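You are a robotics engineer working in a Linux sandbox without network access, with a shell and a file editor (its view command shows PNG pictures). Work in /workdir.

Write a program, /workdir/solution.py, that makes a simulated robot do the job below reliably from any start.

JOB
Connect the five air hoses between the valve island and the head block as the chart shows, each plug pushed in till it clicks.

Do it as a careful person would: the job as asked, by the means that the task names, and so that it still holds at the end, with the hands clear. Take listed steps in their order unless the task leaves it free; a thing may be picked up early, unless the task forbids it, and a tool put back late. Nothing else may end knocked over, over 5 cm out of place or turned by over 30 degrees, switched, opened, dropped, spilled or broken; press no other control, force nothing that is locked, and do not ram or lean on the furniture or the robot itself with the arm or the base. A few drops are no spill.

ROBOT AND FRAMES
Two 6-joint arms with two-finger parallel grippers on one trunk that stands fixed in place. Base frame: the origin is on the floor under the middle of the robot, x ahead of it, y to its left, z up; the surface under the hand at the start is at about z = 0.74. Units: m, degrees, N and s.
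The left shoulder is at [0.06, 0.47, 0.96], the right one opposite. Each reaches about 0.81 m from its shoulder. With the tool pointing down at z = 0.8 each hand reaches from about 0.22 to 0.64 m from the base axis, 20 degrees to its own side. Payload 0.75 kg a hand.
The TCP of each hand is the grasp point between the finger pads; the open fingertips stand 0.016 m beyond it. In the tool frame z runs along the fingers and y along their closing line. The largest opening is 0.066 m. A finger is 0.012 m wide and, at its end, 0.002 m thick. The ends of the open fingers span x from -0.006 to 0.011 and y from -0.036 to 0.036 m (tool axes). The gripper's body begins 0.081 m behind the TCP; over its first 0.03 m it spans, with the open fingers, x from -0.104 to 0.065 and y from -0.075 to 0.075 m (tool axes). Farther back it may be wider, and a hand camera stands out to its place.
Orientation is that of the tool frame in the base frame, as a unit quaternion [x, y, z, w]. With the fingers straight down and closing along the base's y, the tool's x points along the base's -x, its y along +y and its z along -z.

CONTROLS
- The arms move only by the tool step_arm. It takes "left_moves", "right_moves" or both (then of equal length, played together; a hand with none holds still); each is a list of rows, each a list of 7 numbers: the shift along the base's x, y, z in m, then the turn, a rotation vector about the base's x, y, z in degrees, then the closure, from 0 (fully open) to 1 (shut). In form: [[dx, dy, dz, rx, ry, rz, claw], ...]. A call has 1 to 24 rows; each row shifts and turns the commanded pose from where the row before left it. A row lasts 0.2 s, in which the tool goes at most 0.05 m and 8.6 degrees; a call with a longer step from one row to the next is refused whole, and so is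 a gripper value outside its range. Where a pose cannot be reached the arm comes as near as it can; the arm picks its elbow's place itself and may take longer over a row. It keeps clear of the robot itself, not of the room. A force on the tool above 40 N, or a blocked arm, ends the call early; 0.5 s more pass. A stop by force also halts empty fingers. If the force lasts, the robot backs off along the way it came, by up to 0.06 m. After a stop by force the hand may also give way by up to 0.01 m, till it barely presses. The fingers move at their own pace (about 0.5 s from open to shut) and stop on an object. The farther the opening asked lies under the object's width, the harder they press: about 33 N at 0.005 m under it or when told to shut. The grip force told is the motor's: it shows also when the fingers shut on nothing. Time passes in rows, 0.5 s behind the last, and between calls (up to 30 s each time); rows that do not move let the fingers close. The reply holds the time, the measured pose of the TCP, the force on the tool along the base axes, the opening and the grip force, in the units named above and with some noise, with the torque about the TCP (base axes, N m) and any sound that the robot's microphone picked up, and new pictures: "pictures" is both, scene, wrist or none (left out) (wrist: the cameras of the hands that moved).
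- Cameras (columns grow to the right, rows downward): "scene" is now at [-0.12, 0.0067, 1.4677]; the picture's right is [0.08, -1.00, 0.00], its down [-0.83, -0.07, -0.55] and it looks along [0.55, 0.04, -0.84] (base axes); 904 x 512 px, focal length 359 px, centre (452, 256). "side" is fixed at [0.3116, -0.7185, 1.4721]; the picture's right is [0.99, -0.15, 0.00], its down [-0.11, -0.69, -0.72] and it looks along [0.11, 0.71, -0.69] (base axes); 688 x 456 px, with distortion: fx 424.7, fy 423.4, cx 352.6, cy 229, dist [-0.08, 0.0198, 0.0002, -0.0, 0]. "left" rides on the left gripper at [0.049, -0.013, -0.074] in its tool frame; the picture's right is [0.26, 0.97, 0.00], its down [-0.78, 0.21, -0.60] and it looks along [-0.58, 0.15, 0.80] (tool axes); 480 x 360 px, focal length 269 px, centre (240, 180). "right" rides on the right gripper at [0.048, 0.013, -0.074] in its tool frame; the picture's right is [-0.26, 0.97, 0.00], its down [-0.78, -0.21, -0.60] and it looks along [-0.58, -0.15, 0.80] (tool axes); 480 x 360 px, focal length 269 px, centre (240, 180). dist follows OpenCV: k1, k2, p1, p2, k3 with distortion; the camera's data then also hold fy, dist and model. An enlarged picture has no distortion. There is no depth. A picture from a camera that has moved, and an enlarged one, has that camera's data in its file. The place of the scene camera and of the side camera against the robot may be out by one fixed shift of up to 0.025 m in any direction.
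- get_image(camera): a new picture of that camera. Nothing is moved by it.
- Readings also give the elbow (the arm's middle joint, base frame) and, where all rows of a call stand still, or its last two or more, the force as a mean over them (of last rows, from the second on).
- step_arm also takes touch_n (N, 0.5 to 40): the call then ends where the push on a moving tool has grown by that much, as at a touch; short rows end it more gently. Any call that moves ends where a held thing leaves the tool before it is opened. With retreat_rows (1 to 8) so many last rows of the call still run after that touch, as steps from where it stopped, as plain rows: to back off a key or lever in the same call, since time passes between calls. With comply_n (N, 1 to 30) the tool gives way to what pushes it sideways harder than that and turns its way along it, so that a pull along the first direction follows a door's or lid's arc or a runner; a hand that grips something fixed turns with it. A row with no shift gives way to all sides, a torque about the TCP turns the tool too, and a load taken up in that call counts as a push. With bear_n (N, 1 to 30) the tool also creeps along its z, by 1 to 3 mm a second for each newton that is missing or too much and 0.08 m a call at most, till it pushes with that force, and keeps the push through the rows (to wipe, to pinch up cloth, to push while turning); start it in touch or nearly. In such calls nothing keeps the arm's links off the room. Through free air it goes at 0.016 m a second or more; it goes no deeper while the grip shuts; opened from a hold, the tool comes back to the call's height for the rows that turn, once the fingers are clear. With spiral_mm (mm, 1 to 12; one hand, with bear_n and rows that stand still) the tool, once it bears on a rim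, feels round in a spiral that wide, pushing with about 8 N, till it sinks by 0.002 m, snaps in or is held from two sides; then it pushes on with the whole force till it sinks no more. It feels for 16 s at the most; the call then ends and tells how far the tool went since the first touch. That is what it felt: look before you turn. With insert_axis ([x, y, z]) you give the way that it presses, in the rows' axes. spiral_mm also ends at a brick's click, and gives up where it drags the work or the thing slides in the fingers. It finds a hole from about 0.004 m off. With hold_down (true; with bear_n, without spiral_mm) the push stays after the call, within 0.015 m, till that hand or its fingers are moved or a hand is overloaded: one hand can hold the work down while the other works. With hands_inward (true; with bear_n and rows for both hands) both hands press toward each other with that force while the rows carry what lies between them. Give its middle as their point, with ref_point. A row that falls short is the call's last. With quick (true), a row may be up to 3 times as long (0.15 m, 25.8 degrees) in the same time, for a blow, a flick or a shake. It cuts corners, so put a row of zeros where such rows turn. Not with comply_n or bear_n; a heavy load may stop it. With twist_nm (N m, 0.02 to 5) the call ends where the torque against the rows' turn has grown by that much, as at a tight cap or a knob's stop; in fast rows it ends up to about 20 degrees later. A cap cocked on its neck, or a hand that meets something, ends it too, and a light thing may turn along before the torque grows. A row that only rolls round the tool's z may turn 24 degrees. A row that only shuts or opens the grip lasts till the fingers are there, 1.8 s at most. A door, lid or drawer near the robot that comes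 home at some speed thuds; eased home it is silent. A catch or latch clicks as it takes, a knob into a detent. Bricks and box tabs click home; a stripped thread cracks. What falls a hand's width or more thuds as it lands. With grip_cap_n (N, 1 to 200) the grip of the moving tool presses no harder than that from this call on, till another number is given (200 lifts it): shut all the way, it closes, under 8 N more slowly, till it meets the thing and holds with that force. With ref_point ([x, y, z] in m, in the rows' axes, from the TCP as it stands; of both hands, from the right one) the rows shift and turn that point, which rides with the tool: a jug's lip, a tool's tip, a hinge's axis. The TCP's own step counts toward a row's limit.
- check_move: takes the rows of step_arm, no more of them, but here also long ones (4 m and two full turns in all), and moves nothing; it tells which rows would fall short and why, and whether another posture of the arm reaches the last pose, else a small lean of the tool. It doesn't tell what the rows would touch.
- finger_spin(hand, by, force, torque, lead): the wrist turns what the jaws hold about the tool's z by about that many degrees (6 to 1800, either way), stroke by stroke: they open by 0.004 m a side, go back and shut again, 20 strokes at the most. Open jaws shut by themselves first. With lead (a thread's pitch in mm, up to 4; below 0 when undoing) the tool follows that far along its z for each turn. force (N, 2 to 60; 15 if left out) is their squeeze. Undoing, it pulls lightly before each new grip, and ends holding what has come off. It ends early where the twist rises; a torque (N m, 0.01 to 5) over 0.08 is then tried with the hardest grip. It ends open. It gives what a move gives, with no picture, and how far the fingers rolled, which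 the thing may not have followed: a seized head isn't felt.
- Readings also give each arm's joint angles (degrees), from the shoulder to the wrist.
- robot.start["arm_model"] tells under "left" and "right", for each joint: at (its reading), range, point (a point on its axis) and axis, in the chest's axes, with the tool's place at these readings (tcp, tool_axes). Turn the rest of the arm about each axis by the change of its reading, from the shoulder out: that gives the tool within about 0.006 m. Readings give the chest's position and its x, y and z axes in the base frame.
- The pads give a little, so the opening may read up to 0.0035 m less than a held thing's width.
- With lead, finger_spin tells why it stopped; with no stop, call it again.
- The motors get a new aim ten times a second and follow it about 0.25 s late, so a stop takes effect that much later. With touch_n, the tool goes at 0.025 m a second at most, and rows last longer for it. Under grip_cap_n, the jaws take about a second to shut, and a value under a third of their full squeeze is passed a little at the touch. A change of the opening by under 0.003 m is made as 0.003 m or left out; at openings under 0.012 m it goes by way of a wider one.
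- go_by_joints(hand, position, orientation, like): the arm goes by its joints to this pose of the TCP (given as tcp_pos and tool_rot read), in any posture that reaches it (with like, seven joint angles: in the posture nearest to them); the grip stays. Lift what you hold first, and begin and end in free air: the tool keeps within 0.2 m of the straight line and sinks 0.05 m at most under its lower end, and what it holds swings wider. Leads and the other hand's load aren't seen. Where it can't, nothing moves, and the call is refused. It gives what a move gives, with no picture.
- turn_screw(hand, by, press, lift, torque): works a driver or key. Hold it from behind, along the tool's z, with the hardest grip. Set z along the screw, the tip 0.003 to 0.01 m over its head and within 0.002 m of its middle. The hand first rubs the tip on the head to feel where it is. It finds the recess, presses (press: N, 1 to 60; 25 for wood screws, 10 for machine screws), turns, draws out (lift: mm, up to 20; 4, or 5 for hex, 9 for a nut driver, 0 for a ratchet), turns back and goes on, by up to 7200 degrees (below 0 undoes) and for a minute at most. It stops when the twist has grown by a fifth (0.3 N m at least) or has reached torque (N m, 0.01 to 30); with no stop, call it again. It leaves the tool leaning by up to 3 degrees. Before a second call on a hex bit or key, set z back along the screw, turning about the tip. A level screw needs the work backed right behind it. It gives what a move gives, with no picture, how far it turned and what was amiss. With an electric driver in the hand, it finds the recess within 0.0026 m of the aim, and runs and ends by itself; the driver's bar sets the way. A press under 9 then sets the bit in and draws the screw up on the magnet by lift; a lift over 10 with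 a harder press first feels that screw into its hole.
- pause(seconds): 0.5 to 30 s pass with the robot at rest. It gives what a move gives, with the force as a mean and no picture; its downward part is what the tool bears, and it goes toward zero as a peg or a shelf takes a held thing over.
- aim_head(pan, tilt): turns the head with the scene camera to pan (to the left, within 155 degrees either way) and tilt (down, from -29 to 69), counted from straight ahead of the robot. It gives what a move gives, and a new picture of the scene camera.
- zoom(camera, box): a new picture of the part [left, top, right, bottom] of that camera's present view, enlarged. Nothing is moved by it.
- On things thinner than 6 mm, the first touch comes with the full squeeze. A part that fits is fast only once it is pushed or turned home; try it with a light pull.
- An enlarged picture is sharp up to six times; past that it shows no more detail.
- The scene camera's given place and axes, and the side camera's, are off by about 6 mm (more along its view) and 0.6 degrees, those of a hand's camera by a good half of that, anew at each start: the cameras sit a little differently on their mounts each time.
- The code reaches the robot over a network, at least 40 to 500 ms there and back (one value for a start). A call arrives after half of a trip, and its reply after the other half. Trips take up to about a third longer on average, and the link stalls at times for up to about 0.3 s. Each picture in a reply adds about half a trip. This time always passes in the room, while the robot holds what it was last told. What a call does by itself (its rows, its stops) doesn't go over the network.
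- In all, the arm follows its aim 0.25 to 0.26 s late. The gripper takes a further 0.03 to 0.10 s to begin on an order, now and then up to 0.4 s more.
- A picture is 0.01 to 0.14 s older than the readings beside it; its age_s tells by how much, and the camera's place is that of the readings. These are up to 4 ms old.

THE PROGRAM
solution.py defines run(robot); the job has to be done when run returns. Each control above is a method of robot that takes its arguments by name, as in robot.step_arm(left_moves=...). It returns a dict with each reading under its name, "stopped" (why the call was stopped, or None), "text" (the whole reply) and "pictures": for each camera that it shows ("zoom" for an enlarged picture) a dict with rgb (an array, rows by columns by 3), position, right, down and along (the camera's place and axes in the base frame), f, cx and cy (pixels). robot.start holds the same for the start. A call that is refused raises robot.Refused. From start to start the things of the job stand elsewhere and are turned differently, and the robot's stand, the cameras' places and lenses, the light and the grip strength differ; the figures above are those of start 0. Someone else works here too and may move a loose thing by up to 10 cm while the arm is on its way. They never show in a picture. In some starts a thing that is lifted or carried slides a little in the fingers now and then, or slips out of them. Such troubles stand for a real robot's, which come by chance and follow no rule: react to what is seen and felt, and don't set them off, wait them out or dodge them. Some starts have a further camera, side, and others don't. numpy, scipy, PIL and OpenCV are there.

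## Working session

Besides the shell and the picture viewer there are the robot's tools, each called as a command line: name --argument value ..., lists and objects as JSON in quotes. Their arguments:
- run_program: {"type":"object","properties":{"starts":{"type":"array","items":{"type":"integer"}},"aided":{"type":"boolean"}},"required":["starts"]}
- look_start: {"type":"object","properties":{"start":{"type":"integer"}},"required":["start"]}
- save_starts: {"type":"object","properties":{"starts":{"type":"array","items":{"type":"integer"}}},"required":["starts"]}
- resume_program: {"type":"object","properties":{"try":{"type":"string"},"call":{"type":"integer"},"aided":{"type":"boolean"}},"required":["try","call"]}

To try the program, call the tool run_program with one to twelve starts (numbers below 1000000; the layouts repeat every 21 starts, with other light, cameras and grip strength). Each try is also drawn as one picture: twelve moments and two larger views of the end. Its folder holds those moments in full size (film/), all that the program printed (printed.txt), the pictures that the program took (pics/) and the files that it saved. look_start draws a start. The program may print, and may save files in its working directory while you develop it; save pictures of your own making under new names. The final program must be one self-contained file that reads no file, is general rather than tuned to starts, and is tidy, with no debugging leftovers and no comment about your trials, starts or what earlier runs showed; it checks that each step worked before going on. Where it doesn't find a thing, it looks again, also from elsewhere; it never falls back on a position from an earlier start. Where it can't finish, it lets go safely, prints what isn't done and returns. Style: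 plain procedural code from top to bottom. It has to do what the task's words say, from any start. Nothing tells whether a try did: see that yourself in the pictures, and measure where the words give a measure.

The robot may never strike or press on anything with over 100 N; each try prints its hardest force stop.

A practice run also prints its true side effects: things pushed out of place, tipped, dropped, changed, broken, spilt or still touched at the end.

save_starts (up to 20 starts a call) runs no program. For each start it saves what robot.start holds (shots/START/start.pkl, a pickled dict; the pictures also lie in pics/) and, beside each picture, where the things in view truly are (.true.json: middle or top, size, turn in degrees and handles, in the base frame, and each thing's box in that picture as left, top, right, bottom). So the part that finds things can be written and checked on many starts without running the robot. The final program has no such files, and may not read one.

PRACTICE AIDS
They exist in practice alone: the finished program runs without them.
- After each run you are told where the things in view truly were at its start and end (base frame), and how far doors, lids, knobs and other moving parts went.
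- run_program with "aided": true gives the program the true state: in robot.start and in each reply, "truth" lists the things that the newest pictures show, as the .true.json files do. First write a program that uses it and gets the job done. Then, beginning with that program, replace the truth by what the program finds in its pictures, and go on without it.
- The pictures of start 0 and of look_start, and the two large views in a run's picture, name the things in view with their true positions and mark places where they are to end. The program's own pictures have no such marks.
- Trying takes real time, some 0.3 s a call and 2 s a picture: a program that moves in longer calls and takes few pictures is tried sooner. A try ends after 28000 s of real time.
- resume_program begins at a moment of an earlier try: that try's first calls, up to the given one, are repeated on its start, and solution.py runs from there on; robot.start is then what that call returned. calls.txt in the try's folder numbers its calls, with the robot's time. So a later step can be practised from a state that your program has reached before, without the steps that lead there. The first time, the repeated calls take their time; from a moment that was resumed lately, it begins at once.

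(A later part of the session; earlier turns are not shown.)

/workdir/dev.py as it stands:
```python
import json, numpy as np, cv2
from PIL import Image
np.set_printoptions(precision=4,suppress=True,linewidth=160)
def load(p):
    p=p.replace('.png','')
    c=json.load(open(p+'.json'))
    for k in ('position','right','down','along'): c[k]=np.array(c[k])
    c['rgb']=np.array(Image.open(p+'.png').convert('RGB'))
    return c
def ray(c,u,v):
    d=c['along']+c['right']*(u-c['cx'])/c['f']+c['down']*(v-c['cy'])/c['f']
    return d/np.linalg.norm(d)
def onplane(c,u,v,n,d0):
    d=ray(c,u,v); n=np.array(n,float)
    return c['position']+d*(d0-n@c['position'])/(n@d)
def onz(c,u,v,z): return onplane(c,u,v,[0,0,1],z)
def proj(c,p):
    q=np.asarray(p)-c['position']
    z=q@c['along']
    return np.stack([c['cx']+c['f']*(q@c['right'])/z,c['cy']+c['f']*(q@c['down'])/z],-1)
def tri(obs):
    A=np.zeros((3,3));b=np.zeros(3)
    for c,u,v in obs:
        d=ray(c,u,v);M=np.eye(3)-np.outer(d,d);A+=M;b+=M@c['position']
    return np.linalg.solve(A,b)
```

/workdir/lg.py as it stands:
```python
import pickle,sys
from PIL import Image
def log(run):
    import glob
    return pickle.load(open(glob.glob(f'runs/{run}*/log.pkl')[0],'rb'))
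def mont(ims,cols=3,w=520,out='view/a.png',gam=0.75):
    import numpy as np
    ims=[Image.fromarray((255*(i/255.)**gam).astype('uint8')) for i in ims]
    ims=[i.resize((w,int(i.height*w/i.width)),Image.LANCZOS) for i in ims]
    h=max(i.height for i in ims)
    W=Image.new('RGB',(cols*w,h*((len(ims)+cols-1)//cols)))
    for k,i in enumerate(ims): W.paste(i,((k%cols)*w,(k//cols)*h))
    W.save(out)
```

View /workdir/start0/pics/000_scene.png

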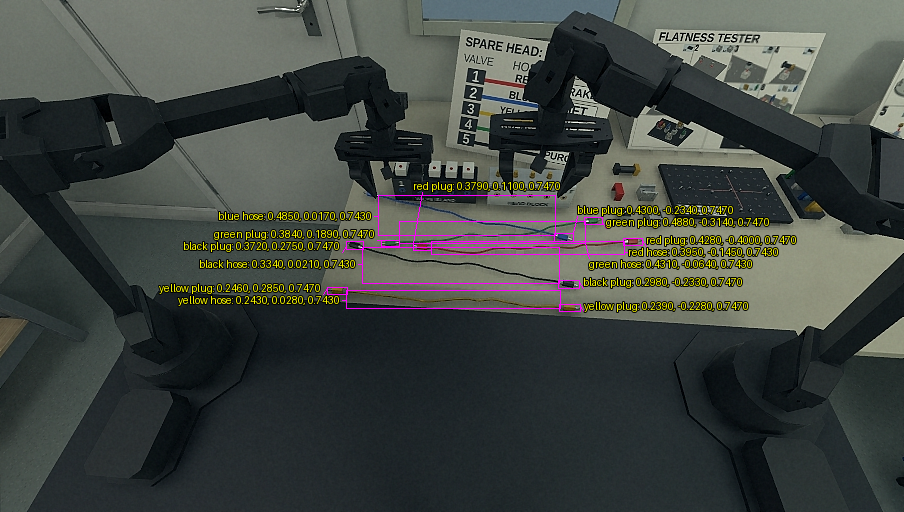

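```bash
cd /workdir && cat > t1.py <<'E'
from lg import *
L=log('004')
for i in range(40,len(L)):
    e=L[i]; print(i,e['tag'],e['call'][0],{k:v['rgb'].shape for k,v in e['pics'].items()},e.get('left_tcp_pos'),e.get('left_gripper_width'))
ims=[]
for i in (47,48,58,60,61,66,67):
    for k,v in L[i]['pics'].items(): ims.append(v['rgb'])
mont(ims,3,600)
E
python3 t1.py; cat solution.py | tail -40
```

```text
40 test step_arm {} [0.4565, 0.0975, 0.8319] 0.066
41 test step_arm {} [0.4556, 0.099, 0.8298] 0.066
42  step_arm {} [0.382, 0.1064, 0.9191] 0.0331
43 hover step_arm {} [0.3771, 0.1141, 0.8229] 0.0331
44 hover step_arm {} [0.3797, 0.1115, 0.8222] 0.0331
45 hover step_arm {} [0.3787, 0.1093, 0.827] 0.0331
46 hover step_arm {} [0.3786, 0.1107, 0.8244] 0.0331
47 hover get_image {'left': (360, 480, 3)} None None
48 hover zoom {'zoom': (360, 480, 3)} None None
49 hover step_arm {} [0.3848, 0.1089, 0.7915] 0.0331
50 hover get_image {'left': (360, 480, 3)} None None
51 hover zoom {'zoom': (360, 480, 3)} None None
52 down step_arm {} [0.3815, 0.1027, 0.7752] 0.0331
53 down step_arm {} [0.3833, 0.1054, 0.7696] 0.0331
54 down step_arm {} [0.3843, 0.1008, 0.768] 0.0331
55 down step_arm {} [0.384, 0.1028, 0.764] 0.0331
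56 down step_arm {} [0.3833, 0.1038, 0.7616] 0.0331
57 down step_arm {} [0.3836, 0.1036, 0.7615] 0.0326
58 down get_image {'left': (360, 480, 3)} None None
59 close step_arm {'left': (360, 480, 3)} [0.3864, 0.1035, 0.7612] 0.0127
60 lift step_arm {'left': (360, 480, 3)} [0.3805, 0.105, 0.8114] 0.0127
61 held zoom {'zoom': (360, 480, 3)} None None
62 pre step_arm {} [0.4639, 0.1754, 0.7876] 0.0127
63 pre step_arm {} [0.4663, 0.1719, 0.788] 0.0127
64 pre step_arm {} [0.4671, 0.1747, 0.7869] 0.0127
65 pre step_arm {} [0.4668, 0.1707, 0.7894] 0.0127
66 pre get_image {'left': (360, 480, 3)} None None
67 pre zoom {'zoom': (360, 480, 3)} None None
68 pre get_image {'scene': (512, 904, 3)} None None
69 pre zoom {'zoom': (452, 688, 3)} None None
70  step_arm {} [0.4671, 0.17, 0.7897] 0.0127
71 hover step_arm {} [0.4671, 0.1698, 0.7897] 0.0127
72 hover step_arm {} [0.4672, 0.1697, 0.7898] 0.0127
73 hover get_image {'right': (360, 480, 3)} None None
74 hover zoom {'zoom': (360, 480, 3)} None None
75 hover step_arm {} [0.4672, 0.1695, 0.7898] 0.0127
76 hover get_image {'right': (360, 480, 3)} None None
77 hover zoom {'zoom': (360, 480, 3)} None None
78 down step_arm {} [0.4675, 0.1691, 0.7899] 0.0127
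79 down step_arm {} [0.4675, 0.169, 0.7899] 0.0127
80 down step_arm {} [0.4675, 0.1689, 0.7899] 0.0127
81 down step_arm {} [0.4675, 0.1688, 0.7899] 0.0127
82 down step_arm {} [0.4675, 0.1688, 0.7899] 0.0127
83 down step_arm {} [0.4675, 0.1687, 0.7899] 0.0127
84 down step_arm {} [0.4675, 0.1687, 0.7899] 0.0127
85 down get_image {'right': (360, 480, 3)} None None
86 close step_arm {'right': (360, 480, 3)} [0.4675, 0.1686, 0.7899] 0.0127
87 lift step_arm {'right': (360, 480, 3)} [0.4673, 0.1686, 0.7899] 0.0127
88 held zoom {'zoom': (360, 480, 3)} None None
89 pre step_arm {} [0.4672, 0.1685, 0.7899] 0.0127
90 pre step_arm {} [0.4672, 0.1685, 0.7899] 0.0127
91 pre step_arm {} [0.4672, 0.1684, 0.7899] 0.0127
92 pre step_arm {} [0.4672, 0.1684, 0.7898] 0.0127
93 pre get_image {'right': (360, 480, 3)} None None
94 pre zoom {'zoom': (360, 480, 3)} None None
95 pre get_image {'scene': (512, 904, 3)} None None
96 pre zoom {'zoom': (452, 688, 3)} None None
    r=send(robot,arm,rows,tag,**kw)
    got=arm['q']-q0
    left=np.clip(q+s-arm['q'],-PLAY,PLAY)
    arm['slack']=np.where(np.abs(got)>np.radians(0.12),np.where(n>1,s,np.sign(got)*PLAY),left)

    return r
def settle(robot,arm,p,R,tol=0.0007,tries=4,**kw):
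    for i in range(tries):
        move(robot,arm,p,R,**kw)
        if np.linalg.norm(arm['p']-p)<tol:break
def ray(c,u,v):
    d=c['along']+c['right']*(u-c['cx'])/c['f']+c['down']*(v-c['cy'])/c['f']
    return d/np.linalg.norm(d)
def proj(c,p):
    q=np.asarray(p)-c['position'];z=q@c['along']
    return np.stack([c['cx']+c['f']*(q@c['right'])/z,c['cy']+c['f']*(q@c['down'])/z],-1)
def grip(robot,arm,claw,tag='',**kw):
    arm['claw']=claw
    return send(robot,arm,[[0]*6+[claw]]*3,tag,**kw)
def both(robot,A,pl,pr,R,claw,pictures='none'):
    n=8;rows={}
    for s,p in (('left',pl),('right',pr)):
        a=A[s];rows[s+'_moves']=[[float(x) for x in (*((np.array(p)-a['p'])/n),*np.degrees(rv(R@a['R'].T))/n,claw)]]*n+[[0,0,0,0,0,0,claw]]
    r=call(robot,'step_arm','both',pictures=pictures,**rows)
    for a in A.values(): read(a,r)
    return r
def box(c,lo,hi):
    P=np.array([[x,y,z] for x in (lo[0],hi[0]) for y in (lo[1],hi[1]) for z in (lo[2],hi[2])]);uv=proj(c,P)
    return [float(x) for x in np.r_[np.maximum(uv.min(0),0),np.minimum(uv.max(0),[904,512])]]
def run(robot):
    LOG.append(dict(robot.start,n=0,tag='start'))
    A={s:make_arm(robot.start,s) for s in ('left','right')}
    both(robot,A,[.33,.47,1.0],[.33,-.47,1.0],trot(0,0),.5)
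    c=call(robot,'aim_head','head',pan=0,tilt=50)['pictures']['scene']
    call(robot,'zoom','table',camera='scene',box=box(c,[.2,-.45,.74],[.58,.43,.74]))
    call(robot,'zoom','blocks',camera='scene',box=box(c,[.48,-.32,.74],[.62,.32,.82]))
    call(robot,'zoom','chart',camera='scene',box=box(c,[.62,-.27,.74],[.74,.27,1.04]))
    both(robot,A,[.42,.13,.88],[.42,-.14,.88],trot(0,28),0,'wrist')
    both(robot,A,[.36,.2,.86],[.36,-.2,.86],trot(0,0),.5,'wrist')
    dump()
```

View /workdir/view/a.png

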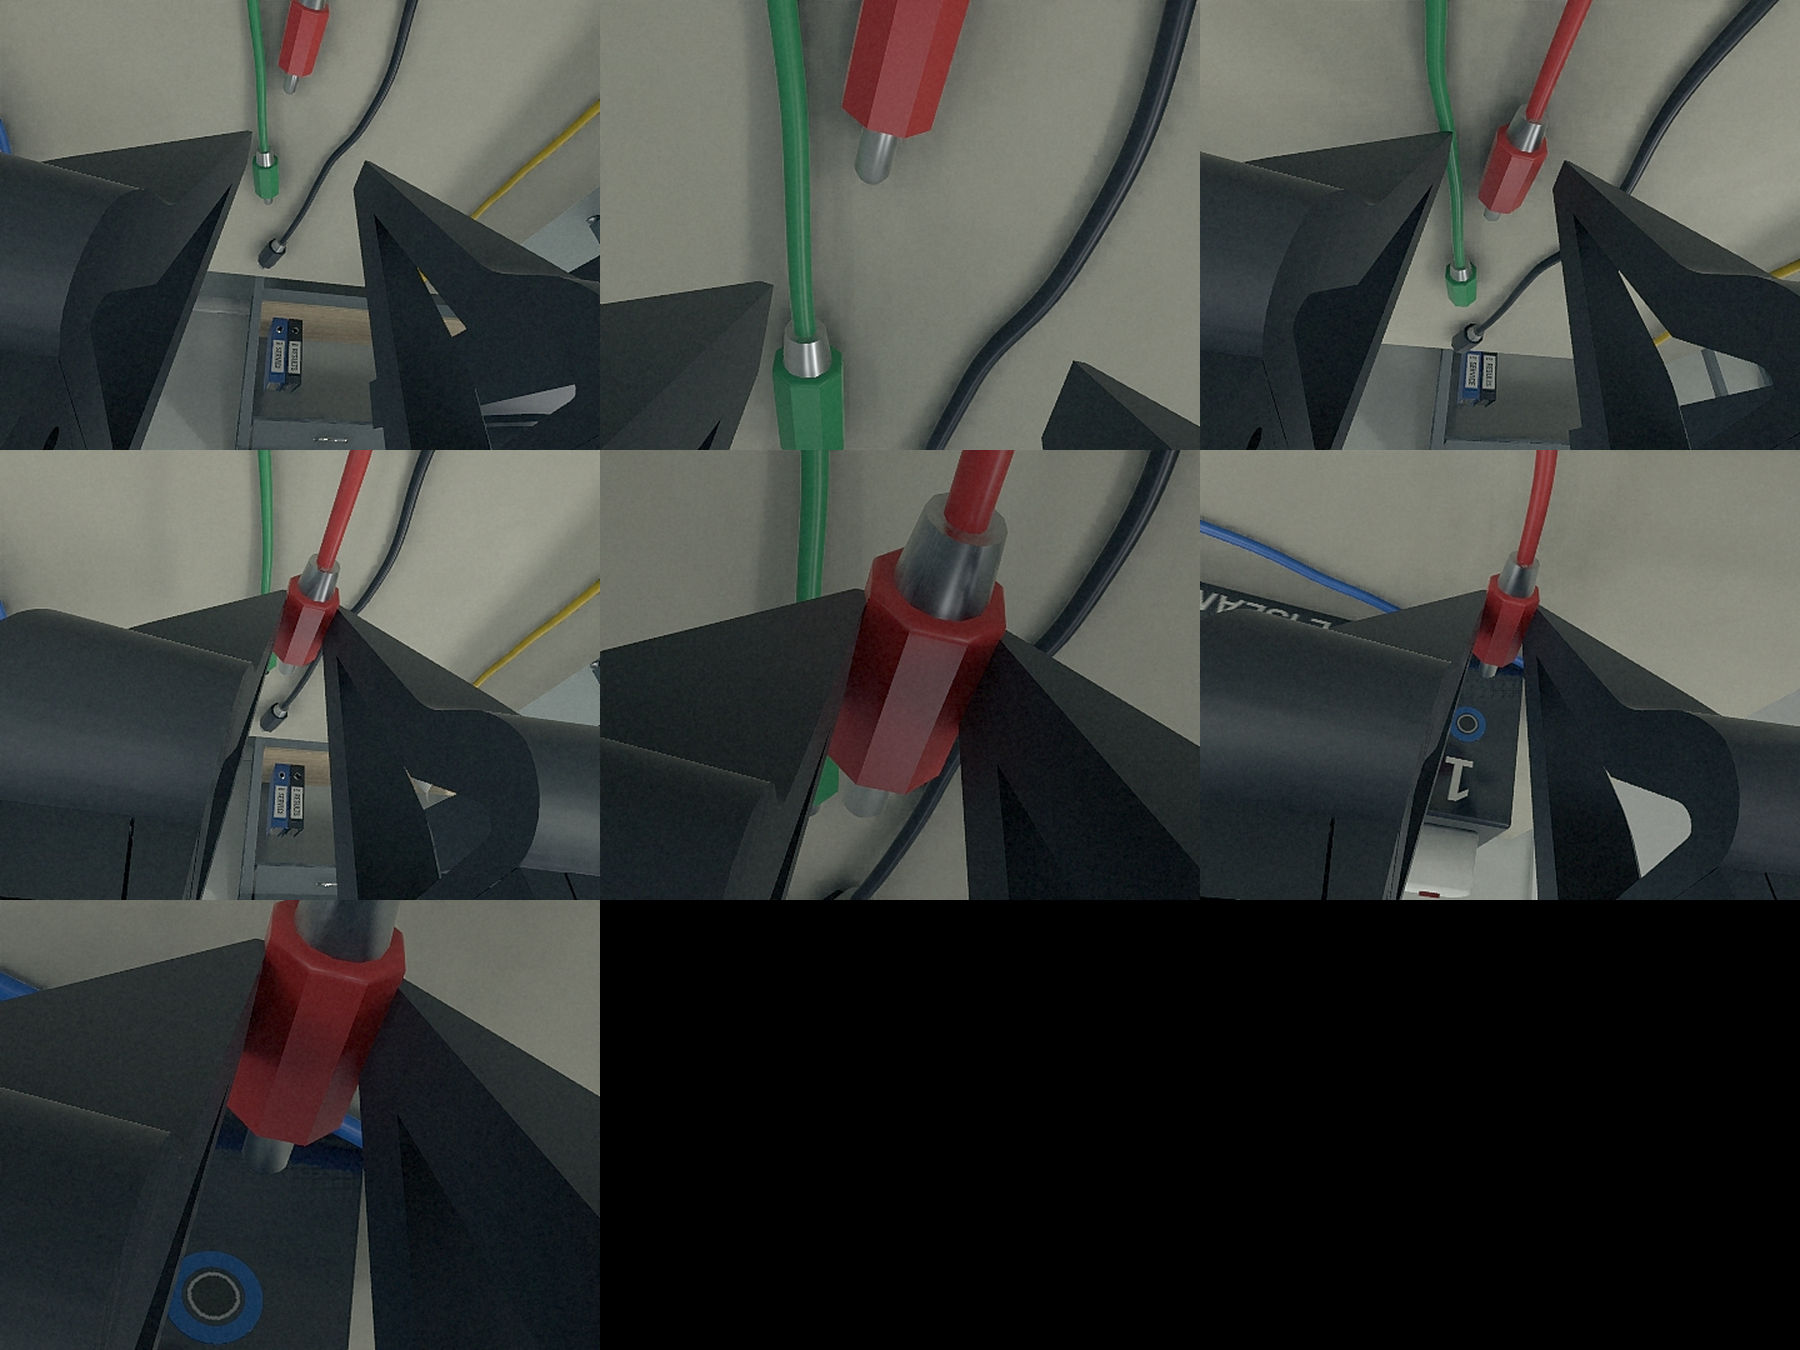

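```bash
cd /workdir && sed -n 55,75p runs/004_start0/calls.txt | cut -c1-200; cat > t1.py <<'E'
from lg import *
import json
L=log('004')
for i in (0,66,67,68,69):
    print(i)
    for t in L[i].get('truth',[]): print('  ',t)
print(L[65]['text'])
E
python3 t1.py; sed -n 1,200p runs/004_start0/printed.txt | tail -60 | cut -c1-220
```

```text
55 75.7 s step_arm
56 77.2 s step_arm
57 78.6 s step_arm
58 79.0 s get_image
59 80.9 s step_arm
60 83.0 s step_arm
61 83.6 s zoom
62 87.5 s step_arm
63 88.8 s step_arm
64 90.1 s step_arm
65 91.4 s step_arm
66 91.8 s get_image
67 92.3 s zoom
68 92.9 s get_image
69 93.5 s zoom
70 97.2 s step_arm
71 98.9 s step_arm
72 100.2 s step_arm
73 100.6 s get_image
74 101.2 s zoom
75 102.9 s step_arm
0
   {'name': 'red hose', 'centre': [0.395, -0.145, 0.743], 'corners': [[0.377, 0.09, 0.747], [0.425, -0.38, 0.747], [0.425, -0.38, 0.747], [0.377, 0.09, 0.747]], 'top_z': 0.747}
   {'name': 'red plug', 'centre': [0.379, 0.11, 0.747], 'size': [0.015, 0.015, 0.044], 'yaw': -4.0, 'tilt': 90, 'foot_top_z': [0.737, 0.757]}
   {'name': 'red plug', 'centre': [0.428, -0.4, 0.747], 'size': [0.015, 0.015, 0.044], 'yaw': 9.0, 'tilt': 90, 'foot_top_z': [0.737, 0.757]}
   {'name': 'blue hose', 'centre': [0.485, 0.017, 0.743], 'corners': [[0.435, -0.215, 0.748], [0.435, -0.215, 0.748], [0.538, 0.248, 0.747], [0.538, 0.248, 0.747]], 'top_z': 0.748}
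   {'name': 'blue plug', 'centre': [0.542, 0.267, 0.747], 'size': [0.015, 0.015, 0.044], 'yaw': -13.0, 'tilt': 90, 'foot_top_z': [0.737, 0.757]}
   {'name': 'blue plug', 'centre': [0.43, -0.234, 0.747], 'size': [0.015, 0.015, 0.044], 'yaw': -18.0, 'tilt': 89, 'foot_top_z': [0.737, 0.757]}
   {'name': 'yellow hose', 'centre': [0.243, 0.028, 0.743], 'corners': [[0.246, 0.265, 0.747], [0.24, -0.209, 0.747], [0.24, -0.209, 0.747], [0.246, 0.265, 0.747]], 'top_z': 0.747}
   {'name': 'yellow plug', 'centre': [0.246, 0.285, 0.747], 'size': [0.015, 0.015, 0.044], 'yaw': -1.0, 'tilt': 90, 'foot_top_z': [0.737, 0.757]}
   {'name': 'yellow plug', 'centre': [0.239, -0.228, 0.747], 'size': [0.015, 0.015, 0.044], 'yaw': -1.0, 'tilt': 90, 'foot_top_z': [0.737, 0.757]}
   {'name': 'green hose', 'centre': [0.431, -0.064, 0.743], 'corners': [[0.387, 0.169, 0.747], [0.484, -0.294, 0.747], [0.484, -0.294, 0.747], [0.387, 0.169, 0.747]], 'top_z': 0.747}
   {'name': 'green plug', 'centre': [0.384, 0.189, 0.747], 'size': [0.015, 0.015, 0.044], 'yaw': 8.0, 'tilt': 90, 'foot_top_z': [0.737, 0.757]}
   {'name': 'green plug', 'centre': [0.488, -0.314, 0.747], 'size': [0.015, 0.015, 0.044], 'yaw': 13.0, 'tilt': 90, 'foot_top_z': [0.737, 0.757]}
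   {'name': 'black hose', 'centre': [0.334, 0.021, 0.743], 'corners': [[0.302, -0.213, 0.747], [0.302, -0.213, 0.747], [0.367, 0.256, 0.747], [0.367, 0.256, 0.747]], 'top_z': 0.747}
   {'name': 'black plug', 'centre': [0.372, 0.275, 0.747], 'size': [0.015, 0.015, 0.044], 'yaw': -16.0, 'tilt': 90, 'foot_top_z': [0.737, 0.757]}
   {'name': 'black plug', 'centre': [0.298, -0.233, 0.747], 'size': [0.015, 0.015, 0.044], 'yaw': -9.0, 'tilt': 90, 'foot_top_z': [0.737, 0.757]}
66
   {'name': 'red hose', 'centre': [0.39, -0.018, 0.747], 'corners': [[0.404, -0.251, 0.747], [0.404, -0.251, 0.747], [0.453, 0.175, 0.773], [0.405, 0.16, 0.76]], 'top_z': 0.773}
   {'name': 'red plug', 'centre': [0.472, 0.175, 0.775], 'size': [0.015, 0.015, 0.044], 'yaw': -74.0, 'tilt': 97, 'foot_top_z': [0.763, 0.788]}
   {'name': 'red plug', 'centre': [0.406, -0.27, 0.747], 'size': [0.015, 0.015, 0.044], 'yaw': 8.0, 'tilt': 90, 'foot_top_z': [0.737, 0.757]}
   {'name': 'blue hose', 'centre': [0.485, 0.017, 0.743], 'corners': [[0.435, -0.215, 0.748], [0.435, -0.215, 0.748], [0.538, 0.248, 0.747], [0.538, 0.248, 0.747]], 'top_z': 0.748}
   {'name': 'blue plug', 'centre': [0.542, 0.267, 0.747], 'size': [0.015, 0.015, 0.044], 'yaw': -13.0, 'tilt': 90, 'foot_top_z': [0.737, 0.757]}
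   {'name': 'blue plug', 'centre': [0.43, -0.234, 0.747], 'size': [0.015, 0.015, 0.044], 'yaw': -18.0, 'tilt': 89, 'foot_top_z': [0.737, 0.758]}
   {'name': 'yellow hose', 'centre': [0.243, 0.028, 0.743], 'corners': [[0.246, 0.265, 0.747], [0.24, -0.209, 0.747], [0.24, -0.209, 0.747], [0.246, 0.265, 0.747]], 'top_z': 0.747}
   {'name': 'yellow plug', 'centre': [0.246, 0.285, 0.747], 'size': [0.015, 0.015, 0.044], 'yaw': -1.0, 'tilt': 90, 'foot_top_z': [0.737, 0.757]}
   {'name': 'yellow plug', 'centre': [0.239, -0.228, 0.747], 'size': [0.015, 0.015, 0.044], 'yaw': -1.0, 'tilt': 90, 'foot_top_z': [0.737, 0.757]}
   {'name': 'green hose', 'centre': [0.427, -0.063, 0.743], 'corners': [[0.387, 0.171, 0.747], [0.483, -0.293, 0.747], [0.483, -0.293, 0.747], [0.387, 0.171, 0.747]], 'top_z': 0.747}
   {'name': 'green plug', 'centre': [0.386, 0.191, 0.747], 'size': [0.015, 0.015, 0.044], 'yaw': 5.0, 'tilt': 90, 'foot_top_z': [0.737, 0.757]}
   {'name': 'green plug', 'centre': [0.488, -0.313, 0.747], 'size': [0.015, 0.015, 0.044], 'yaw': 15.0, 'tilt': 90, 'foot_top_z': [0.737, 0.757]}
   {'name': 'black hose', 'centre': [0.334, 0.021, 0.743], 'corners': [[0.302, -0.213, 0.747], [0.302, -0.213, 0.747], [0.367, 0.256, 0.747], [0.367, 0.256, 0.747]], 'top_z': 0.747}
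   {'name': 'black plug', 'centre': [0.372, 0.275, 0.747], 'size': [0.015, 0.015, 0.044], 'yaw': -16.0, 'tilt': 90, 'foot_top_z': [0.737, 0.757]}
   {'name': 'black plug', 'centre': [0.298, -0.233, 0.747], 'size': [0.015, 0.015, 0.044], 'yaw': -9.0, 'tilt': 90, 'foot_top_z': [0.737, 0.757]}
   {'name': 'splitter cube', 'centre': [0.505, -0.39, 0.752], 'size': [0.025, 0.025, 0.025], 'yaw': -90.0, 'tilt': 0, 'foot_top_z': [0.74, 0.765]}
67
   {'name': 'red hose', 'centre': [0.39, -0.018, 0.747], 'corners': [[0.404, -0.251, 0.747], [0.404, -0.251, 0.747], [0.453, 0.175, 0.773], [0.405, 0.16, 0.76]], 'top_z': 0.773}
   {'name': 'red plug', 'centre': [0.473, 0.175, 0.775], 'size': [0.015, 0.015, 0.044], 'yaw': -74.0, 'tilt': 97, 'foot_top_z': [0.763, 0.788]}
   {'name': 'red plug', 'centre': [0.406, -0.27, 0.747], 'size': [0.015, 0.015, 0.044], 'yaw': 8.0, 'tilt': 90, 'foot_top_z': [0.737, 0.757]}
   {'name': 'blue hose', 'centre': [0.485, 0.017, 0.743], 'corners': [[0.435, -0.215, 0.748], [0.435, -0.215, 0.748], [0.538, 0.248, 0.747], [0.538, 0.248, 0.747]], 'top_z': 0.748}
   {'name': 'blue plug', 'centre': [0.542, 0.267, 0.747], 'size': [0.015, 0.015, 0.044], 'yaw': -13.0, 'tilt': 90, 'foot_top_z': [0.737, 0.757]}
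   {'name': 'blue plug', 'centre': [0.43, -0.234, 0.747], 'size': [0.015, 0.015, 0.044], 'yaw': -18.0, 'tilt': 89, 'foot_top_z': [0.737, 0.758]}
   {'name': 'yellow hose', 'centre': [0.243, 0.028, 0.743], 'corners': [[0.246, 0.265, 0.747], [0.24, -0.209, 0.747], [0.24, -0.209, 0.747], [0.246, 0.265, 0.747]], 'top_z': 0.747}
   {'name': 'yellow plug', 'centre': [0.246, 0.285, 0.747], 'size': [0.015, 0.015, 0.044], 'yaw': -1.0, 'tilt': 90, 'foot_top_z': [0.737, 0.757]}
   {'name': 'yellow plug', 'centre': [0.239, -0.228, 0.747], 'size': [0.015, 0.015, 0.044], 'yaw': -1.0, 'tilt': 90, 'foot_top_z': [0.737, 0.757]}
   {'name': 'green hose', 'centre': [0.427, -0.063, 0.743], 'corners': [[0.387, 0.171, 0.747], [0.483, -0.293, 0.747], [0.483, -0.293, 0.747], [0.387, 0.171, 0.747]], 'top_z': 0.747}
   {'name': 'green plug', 'centre': [0.386, 0.191, 0.747], 'size': [0.015, 0.015, 0.044], 'yaw': 5.0, 'tilt': 90, 'foot_top_z': [0.737, 0.757]}
   {'name': 'green plug', 'centre': [0.488, -0.313, 0.747], 'size': [0.015, 0.015, 0.044], 'yaw': 15.0, 'tilt': 90, 'foot_top_z': [0.737, 0.757]}
   {'name': 'black hose', 'centre': [0.334, 0.021, 0.743], 'corners': [[0.302, -0.213, 0.747], [0.302, -0.213, 0.747], [0.367, 0.256, 0.747], [0.367, 0.256, 0.747]], 'top_z': 0.747}
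   {'name': 'black plug', 'centre': [0.372, 0.275, 0.747], 'size': [0.015, 0.015, 0.044], 'yaw': -16.0, 'tilt': 90, 'foot_top_z': [0.737, 0.757]}
   {'name': 'black plug', 'centre': [0.298, -0.233, 0.747], 'size': [0.015, 0.015, 0.044], 'yaw': -9.0, 'tilt': 90, 'foot_top_z': [0.737, 0.757]}
   {'name': 'splitter cube', 'centre': [0.505, -0.39, 0.752], 'size': [0.025, 0.025, 0.025], 'yaw': -90.0, 'tilt': 0, 'foot_top_z': [0.74, 0.765]}
68
   {'name': 'red hose', 'centre': [0.39, -0.018, 0.747], 'corners': [[0.404, -0.251, 0.747], [0.404, -0.251, 0.747], [0.453, 0.175, 0.773], [0.405, 0.16, 0.76]], 'top_z': 0.773}
   {'name': 'red plug', 'centre': [0.473, 0.175, 0.775], 'size': [0.015, 0.015, 0.044], 'yaw': -74.0, 'tilt': 97, 'foot_top_z': [0.763, 0.788]}
   {'name': 'red plug', 'centre': [0.406, -0.27, 0.747], 'size': [0.015, 0.015, 0.044], 'yaw': 8.0, 'tilt': 90, 'foot_top_z': [0.737, 0.757]}
   {'name': 'blue hose', 'centre': [0.485, 0.017, 0.743], 'corners': [[0.435, -0.215, 0.748], [0.435, -0.215, 0.748], [0.538, 0.248, 0.747], [0.538, 0.248, 0.747]], 'top_z': 0.748}
   {'name': 'blue plug', 'centre': [0.542, 0.267, 0.747], 'size': [0.015, 0.015, 0.044], 'yaw': -13.0, 'tilt': 90, 'foot_top_z': [0.737, 0.757]}
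   {'name': 'blue plug', 'centre': [0.43, -0.234, 0.747], 'size': [0.015, 0.015, 0.044], 'yaw': -18.0, 'tilt': 89, 'foot_top_z': [0.737, 0.758]}
   {'name': 'yellow hose', 'centre': [0.243, 0.028, 0.743], 'corners': [[0.246, 0.265, 0.747], [0.24, -0.209, 0.747], [0.24, -0.209, 0.747], [0.246, 0.265, 0.747]], 'top_z': 0.747}
   {'name': 'yellow plug', 'centre': [0.246, 0.285, 0.747], 'size': [0.015, 0.015, 0.044], 'yaw': -1.0, 'tilt': 90, 'foot_top_z': [0.737, 0.757]}
   {'name': 'yellow plug', 'centre': [0.239, -0.228, 0.747], 'size': [0.015, 0.015, 0.044], 'yaw': -1.0, 'tilt': 90, 'foot_top_z': [0.737, 0.757]}
   {'name': 'green hose', 'centre': [0.427, -0.063, 0.743], 'corners': [[0.387, 0.171, 0.747], [0.483, -0.293, 0.747], [0.483, -0.293, 0.747], [0.387, 0.171, 0.747]], 'top_z': 0.747}
   {'name': 'green plug', 'centre': [0.386, 0.191, 0.747], 'size': [0.015, 0.015, 0.044], 'yaw': 5.0, 'tilt': 90, 'foot_top_z': [0.737, 0.757]}
   {'name': 'green plug', 'centre': [0.488, -0.313, 0.747], 'size': [0.015, 0.015, 0.044], 'yaw': 15.0, 'tilt': 90, 'foot_top_z': [0.737, 0.757]}
   {'name': 'black hose', 'centre': [0.334, 0.021, 0.743], 'corners': [[0.302, -0.213, 0.747], [0.302, -0.213, 0.747], [0.367, 0.256, 0.747], [0.367, 0.256, 0.747]], 'top_z': 0.747}
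   {'name': 'black plug', 'centre': [0.372, 0.275, 0.747], 'size': [0.015, 0.015, 0.044], 'yaw': -16.0, 'tilt': 90, 'foot_top_z': [0.737, 0.757]}
   {'name': 'black plug', 'centre': [0.298, -0.233, 0.747], 'size': [0.015, 0.015, 0.044], 'yaw': -9.0, 'tilt': 90, 'foot_top_z': [0.737, 0.757]}
   {'name': 'splitter cube', 'centre': [0.505, -0.39, 0.752], 'size': [0.025, 0.025, 0.025], 'yaw': -90.0, 'tilt': 0, 'foot_top_z': [0.74, 0.765]}
69
   {'name': 'red hose', 'centre': [0.39, -0.018, 0.747], 'corners': [[0.404, -0.251, 0.747], [0.404, -0.251, 0.747], [0.453, 0.174, 0.773], [0.405, 0.159, 0.76]], 'top_z': 0.773}
   {'name': 'red plug', 'centre': [0.473, 0.175, 0.775], 'size': [0.015, 0.015, 0.044], 'yaw': -74.0, 'tilt': 97, 'foot_top_z': [0.763, 0.788]}
   {'name': 'red plug', 'centre': [0.406, -0.27, 0.747], 'size': [0.015, 0.015, 0.044], 'yaw': 8.0, 'tilt': 90, 'foot_top_z': [0.737, 0.757]}
   {'name': 'blue hose', 'centre': [0.485, 0.017, 0.743], 'corners': [[0.435, -0.215, 0.748], [0.435, -0.215, 0.748], [0.538, 0.248, 0.747], [0.538, 0.248, 0.747]], 'top_z': 0.748}
   {'name': 'blue plug', 'centre': [0.542, 0.267, 0.747], 'size': [0.015, 0.015, 0.044], 'yaw': -13.0, 'tilt': 90, 'foot_top_z': [0.737, 0.757]}
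   {'name': 'blue plug', 'centre': [0.43, -0.234, 0.747], 'size': [0.015, 0.015, 0.044], 'yaw': -18.0, 'tilt': 89, 'foot_top_z': [0.737, 0.758]}
   {'name': 'yellow hose', 'centre': [0.243, 0.028, 0.743], 'corners': [[0.246, 0.265, 0.747], [0.24, -0.209, 0.747], [0.24, -0.209, 0.747], [0.246, 0.265, 0.747]], 'top_z': 0.747}
   {'name': 'yellow plug', 'centre': [0.246, 0.285, 0.747], 'size': [0.015, 0.015, 0.044], 'yaw': -1.0, 'tilt': 90, 'foot_top_z': [0.737, 0.757]}
   {'name': 'yellow plug', 'centre': [0.239, -0.228, 0.747], 'size': [0.015, 0.015, 0.044], 'yaw': -1.0, 'tilt': 90, 'foot_top_z': [0.737, 0.757]}
   {'name': 'green hose', 'centre': [0.427, -0.063, 0.743], 'corners': [[0.387, 0.171, 0.747], [0.483, -0.293, 0.747], [0.483, -0.293, 0.747], [0.387, 0.171, 0.747]], 'top_z': 0.747}
   {'name': 'green plug', 'centre': [0.386, 0.191, 0.747], 'size': [0.015, 0.015, 0.044], 'yaw': 5.0, 'tilt': 90, 'foot_top_z': [0.737, 0.757]}
   {'name': 'green plug', 'centre': [0.488, -0.313, 0.747], 'size': [0.015, 0.015, 0.044], 'yaw': 15.0, 'tilt': 90, 'foot_top_z': [0.737, 0.757]}
   {'name': 'black hose', 'centre': [0.334, 0.021, 0.743], 'corners': [[0.302, -0.213, 0.747], [0.302, -0.213, 0.747], [0.367, 0.256, 0.747], [0.367, 0.256, 0.747]], 'top_z': 0.747}
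   {'name': 'black plug', 'centre': [0.372, 0.275, 0.747], 'size': [0.015, 0.015, 0.044], 'yaw': -16.0, 'tilt': 90, 'foot_top_z': [0.737, 0.757]}
   {'name': 'black plug', 'centre': [0.298, -0.233, 0.747], 'size': [0.015, 0.015, 0.044], 'yaw': -9.0, 'tilt': 90, 'foot_top_z': [0.737, 0.757]}
   {'name': 'splitter cube', 'centre': [0.505, -0.39, 0.752], 'size': [0.025, 0.025, 0.025], 'yaw': -90.0, 'tilt': 0, 'foot_top_z': [0.74, 0.765]}
t: 91.4
left_tcp_pos: [0.4668, 0.1707, 0.7894]
left_tool_rot: [-0.002, 0.985, -0.004, 0.174]
left_wrist_force: [-4.8, 4.1, 1.3]
left_torque: [-0.08, -0.07, 0.05]
left_gripper_width: 0.0127
left_gripper_force: 33.2
left_joint angles: [41.3, 35.2, 0.0, 95.0, -21.9, 36.2, 57.6]
left_elbow: [0.2261, 0.3239, 1.171]
right_tcp_pos: [0.275, -0.3623, 1.0036]
right_tool_rot: [0.001, 1.0, 0.009, 0.0]
right_wrist_force: [0.0, 0.5, 0.1]
right_torque: [-0.01, -0.01, -0.01]
right_gripper_width: 0.066
right_gripper_force: 0.1
right_joint angles: [25.8, -21.7, 0.0, 122.8, 1.0, 78.5, 25.7]
right_elbow: [0.0099, -0.4941, 1.261]
left joints allow a turn about the tool's z of: [230.0, -110.0]
chest position: [0.0001, 0.0001, 0.9599]
chest axes: [[1.0, 0.0, 0.0], [0.0, 1.0, 0.0], [0.0, 0.0, 1.0]]
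head pan, tilt: [4.4, 56.7]
right_tool_rot: [0.001, 1.0, 0.009, 0.0]
right_wrist_force: [0.7, 0.2, 0.3]
right_mean force: [0.09, 0.25, -0.05]
right_torque: [0.0, 0.03, 0.01]
right_gripper_width: 0.066
right_gripper_force: 0.0
right_joint angles: [25.8, -21.7, 0.0, 122.8, 1.0, 78.5, 25.7]
right_elbow: [0.0099, -0.4941, 1.261]
left joints allow a turn about the tool's z of: [320.0, -30.0]
chest position: [0.0, 0.0001, 0.9599]
chest axes: [[1.0, 0.0, 0.0001], [0.0, 1.0, 0.0], [-0.0001, 0.0, 1.0]]
head pan, tilt: [4.4, 56.7] [{'name': 'red plug', 'centre': [0.383, 0.11, 0.747], 'size': [0.015, 0.015, 0.044], 'yaw': 2.0, 'tilt': 92, 'foot_top_z': [0.737, 0.758]}, {'name': 'red plug', 'centre': [0.428, -0.4, 0.747],
60 lift n 4 err [-5.9  1.5 -9.8] [ 1.2  0.4 -0.4] dq [ 0.19 -5.69 -1.19 -0.23  7.02 -2.19] qerr [ 0.59  0.77  0.82 -0.34 -0.29  0.36] F [ 0.6 -1.4 -3.3]
62 pre n 13 err [-2.3  2.   0.1] [0.4 2.6 0.2] dq [-12.81 -13.    30.56  -9.17 -47.58 -85.04] qerr [-0.56  0.29 -1.32  3.76  2.68 -3.7 ] F [ 5.3 -5.8 -3.1]
63 pre n 1 err [ 0.1 -1.5  0.5] [ 0.2  0.2 -0.2] dq [ 0.56 -0.29  1.32 -3.76 -2.68  3.7 ] qerr [ 0.11  0.15 -0.48  0.34  0.5  -0.49] F [ 5.8 -5.1 -4. ]
64 pre n 1 err [ 0.9  1.3 -0.6] [ 0.  -0.3 -0.2] dq [-0.11 -0.15  0.48 -0.34 -0.5   0.49] qerr [-0.13 -0.03  0.29 -0.47 -0.46  0.09] F [ 6.2 -6.  -3.7]
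65 pre n 1 err [ 0.6 -2.7  1.9] [-0.5 -0.   0.1] dq [ 0.13  0.03 -0.29  0.47  0.46 -0.09] qerr [ 0.08 -0.06 -0.35  0.5   0.04 -0.11] F [-4.8  4.1  1.3]
[{'name': 'red plug', 'centre': [0.472, 0.175, 0.775], 'size': [0.015, 0.015, 0.044], 'yaw': -74.0, 'tilt': 97, 'foot_top_z': [0.763, 0.788]}, {'name': 'red plug', 'centre': [0.406, -0.27, 0.747], 'size': [0.015, 0.015, 
70  n 12 err [ 0.3 -0.8 -5.3] [-1.3  0.9  0.5] dq [ -5.38  33.62 -17.28 -22.03 -10.57  84.52] qerr [ 0.34  1.21 -0.33 -0.93  0.53  0.15] F [-5.4 -1.8  0.2]
71 hover n 3 err [-3.1 -0.5  0.5] [-0.1  0.1 -0.2] dq [ -0.34   8.51   5.86  -2.31 -14.61   6.54] qerr [ 0.12 -0.41  0.61 -0.04  0.02  0.37] F [1.6 1.6 3. ]
72 hover n 1 err [1.4 0.4 0.8] [ 0.1  0.  -0.1] dq [-0.12  0.41 -0.61  0.04 -0.02 -0.37] qerr [-0.08  0.07 -0.39  0.25  0.23 -0.23] F [-5.  -0.9  0.7]
plug [ 0.428  -0.4     0.7475]
75 hover n 2 err [-1.4 -0.5 -0.4] [ 0.2 -0.1  0.2] dq [ 0.08  4.65  1.17 -2.1  -5.21  3.21] qerr [-0.04 -0.25  0.54 -0.07 -0.49 -0.  ] F [ 0.6 -0.3  2.2]
plug [ 0.428  -0.4     0.7475]
78 down n 1 err [ 1.   0.4 -0.8] [-0.2 -0.2 -0.1] dq [ 0.62  2.22 -0.65 -0.53 -1.    1.56] qerr [ 0.1   0.25 -0.21 -0.29  0.    0.42] F [-4.5 -2.5  2.7]
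79 down n 1 err [-1.2 -0.7  0.3] [ 0.1  0.1 -0.2] dq [-0.1   0.63  0.21 -0.08 -0.79  0.12] qerr [-0.09 -0.18  0.24  0.14 -0.01  0.01] F [1.6 0.5 2.2]
80 down n 1 err [2.3 0.6 0.1] [ 0.3 -0.1  0.2] dq [ 0.09  0.77 -0.25 -0.39 -0.51  0.35] qerr [-0.17  0.11 -0.38  0.29 -0.13 -0.55] F [-4.6 -1.5  3.1]
81 down n 1 err [-1.9 -1.1  0.7] [-0.3 -0.1 -0.7] dq [ 0.17  0.49  0.36 -0.55 -0.38  0.92] qerr [ 0.09 -0.21  0.34 -0.29  0.23  0.98] F [2.2 0.  1.9]
82 down n 1 err [2.3 0.9 0.2] [-0.1 -0.1 -0.2] dq [-0.09  0.66 -0.36  0.1  -0.61 -0.7 ] qerr [ 0.05  0.28 -0.63  0.04  0.38  0.17] F [-6.1 -0.9  2.6]
83 down n 1 err [1.5 1.3 1.4] [ 0.3 -0.4  0.4] dq [-0.05  0.17  0.6  -0.24 -0.75  0.11] qerr [ 0.02 -0.28  0.05  0.03 -0.39 -0.29] F [2.5 3.3 7.4]
84 down n 1 err [1.9 1.1 4.3] [ 0.2 -0.5 -0.4] dq [-0.02  0.74 -0.08 -0.23  0.01  0.57] qerr [ 0.04 -0.58 -0.15  0.19  0.28  0.24] F [-7.9 -0.4 15.9]
t: 117.0
left_tcp_pos: [0.4675, 0.1686, 0.7899]
left_tool_rot: [0.0, 0.985, -0.005, 0.174]
left_wrist_force: [-0.4, 0.7, 0.4]
left_mean force: [-1.08, 0.81, -0.06]
left_torque: [-0.02, -0.04, 0.05]
left_gripper_width: 0.0127
left_gripper_force: 33.3
left_joint angles: [41.5, 35.4, 0.0, 94.6, -21.8, 36.3, 57.5]
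left_elbow: [0.2269, 0.3229, 1.17]
right_tcp_pos: [0.4338, -0.3949, 0.758]
right_tool_rot: [0.643, 0.745, -0.115, 0.134]
right_wrist_force: [-7.5, 0.3, 17.7]
right_mean force: [-8.51, -0.04, 16.97]
right_torque: [0.11, 0.19, 0.02]
right_gripper_width: 0.0
right_gripper_force: 25.5
right_joint angles: [21.5, 31.7, 0.0, 110.9, -28.2, 45.7, 124.4]
right_elbow: [0.254, -0.3931, 1.1839]
right joints allow a turn about the tool's z of: [50.0, -300.0]
chest position: [-0.0003, 0.0003, 0.9599]
chest axes: [[1.0, 0.0, 0.0004], [0.0, 1.0, -0.0002], [-0.0004, 0.0002, 1.0]]
head pan, tilt: [4.4, 56.7] [{'name': 'red plug', 'centre': [0.473, 0.173, 0.776], 'size': [0.015, 0.015, 0.044], 'yaw': -74.0, 'tilt': 97, 'foot_top_z': [0.763, 0.788]}, {'name': 'red plug', 'centre': [0.406, -0.27, 0.7
87 lift n 5 err [-0.3 -0.6 -4.9] [ 0.7  0.1 -0.2] dq [-0.14 -8.64 -0.41  3.67  7.77 -6.13] qerr [-0.43  0.43  0.29  0.56 -1.07 -0.31] F [ 0.   1.1 -4.1]
89 pre n 12 err [-1.2 -6.1 -8.3] [ 0.2  1.  -0.1] dq [ 26.2   17.28 -27.32   2.76  -8.56 -57.  ] qerr [-0.72  0.23  1.21  1.05 -1.24 -0.95] F [-5.2 -5.6  2. ]
90 pre n 1 err [2.5 1.6 2.8] [-0.4 -0.   0.4] dq [ 0.72 -0.23 -1.21 -1.05  1.24  0.95] qerr [-0.    0.26 -1.14  0.1   1.03 -0.81] F [-1.3 -1.6 -1.7]
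91 pre n 1 err [-2.2 -1.6 -3.4] [-0.2  0.1 -0.4] dq [ 0.   -0.26  1.14 -0.1  -1.03  0.81] qerr [ 0.12  0.08  0.61 -0.39 -0.32  0.87] F [ 5.   6.4 -3.1]
92 pre n 1 err [1.  3.7 3.5] [0.3 0.1 0.2] dq [-0.12 -0.08 -0.61  0.39  0.32 -0.87] qerr [ 0.09  0.03 -0.9   0.64  0.56 -0.64] F [-0.5  1.8 -3.2]
[{'name': 'red plug', 'centre': [0.473, 0.173, 0.776], 'size': [0.015, 0.015, 0.044], 'yaw': -75.0, 'tilt': 97, 'foot_top_z': [0.763, 0.788]}, {'name': 'red plug', 'centre': [0.406, -0.27, 0.747], 'size': [0.015, 0.015, 
```

```bash
cd /workdir && cat > t1.py <<'E'
from lg import *
import numpy as np, cv2
from dev import *
from scipy.spatial.transform import Rotation as Rot
L=log('004')
c=L[67]['pics']['zoom']; print({k:v for k,v in c.items() if k!='rgb'})
im=c['rgb'].astype(float)
b=im[...,2]-im[...,0]
m=(b>30).astype('uint8'); m[:250]=0
ys,xs=np.nonzero(m); print(xs.min(),xs.max(),ys.min(),ys.max())
w=(im.sum(2)>250).astype('uint8'); w[:280]=0; w[:,:140]=0; w[:,200:]=0
ys,xs=np.nonzero(w); e=cv2.fitEllipse(np.c_[xs,ys].astype('float32')); print(e)
u,v=e[0]
d=c['f']*0.0165/ (2*(210-u))
r=ray(c,u+.5,v+.5); P=c['position']+r*d/(r@c['along']); print('ring',P,d)
print('tip',ray(c,212,208))
for dd in (0.11,0.115,0.12,0.125): print(dd,c['position']+dd*ray(c,212,208))
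print(L[65]['left_tcp_pos'])
Image.fromarray((255*(c['rgb']/255.)**.6).astype('uint8')).resize((1440,1080),Image.BICUBIC).save('view/a.png')
E
python3 t1.py
```

```text
{'position': array([0.3961, 0.1589, 0.8421]), 'right': array([-0.2408,  0.9659, -0.0951]), 'down': array([0.5262, 0.2122, 0.8235]), 'along': array([ 0.8156,  0.1482, -0.5594]), 'f': 716.7, 'cx': 240.0, 'cy': 213.3, 'age_s': 0.052}
135 209 281 354Traceback (most recent call last):
  File "/workdir/t1.py", line 12, in <module>
    ys,xs=np.nonzero(w); e=cv2.fitEllipse(np.c_[xs,ys].astype('float32')); print(e)
                           ~~~~~~~~~~~~~~^^^^^^^^^^^^^^^^^^^^^^^^^^^^^^^^
cv2.error: OpenCV(4.12.0) /io/opencv/modules/imgproc/src/shapedescr.cpp:361: error: (-201:Incorrect size of input array) There should be at least 5 points to fit the ellipse in function 'fitEllipseNoDirect'
```

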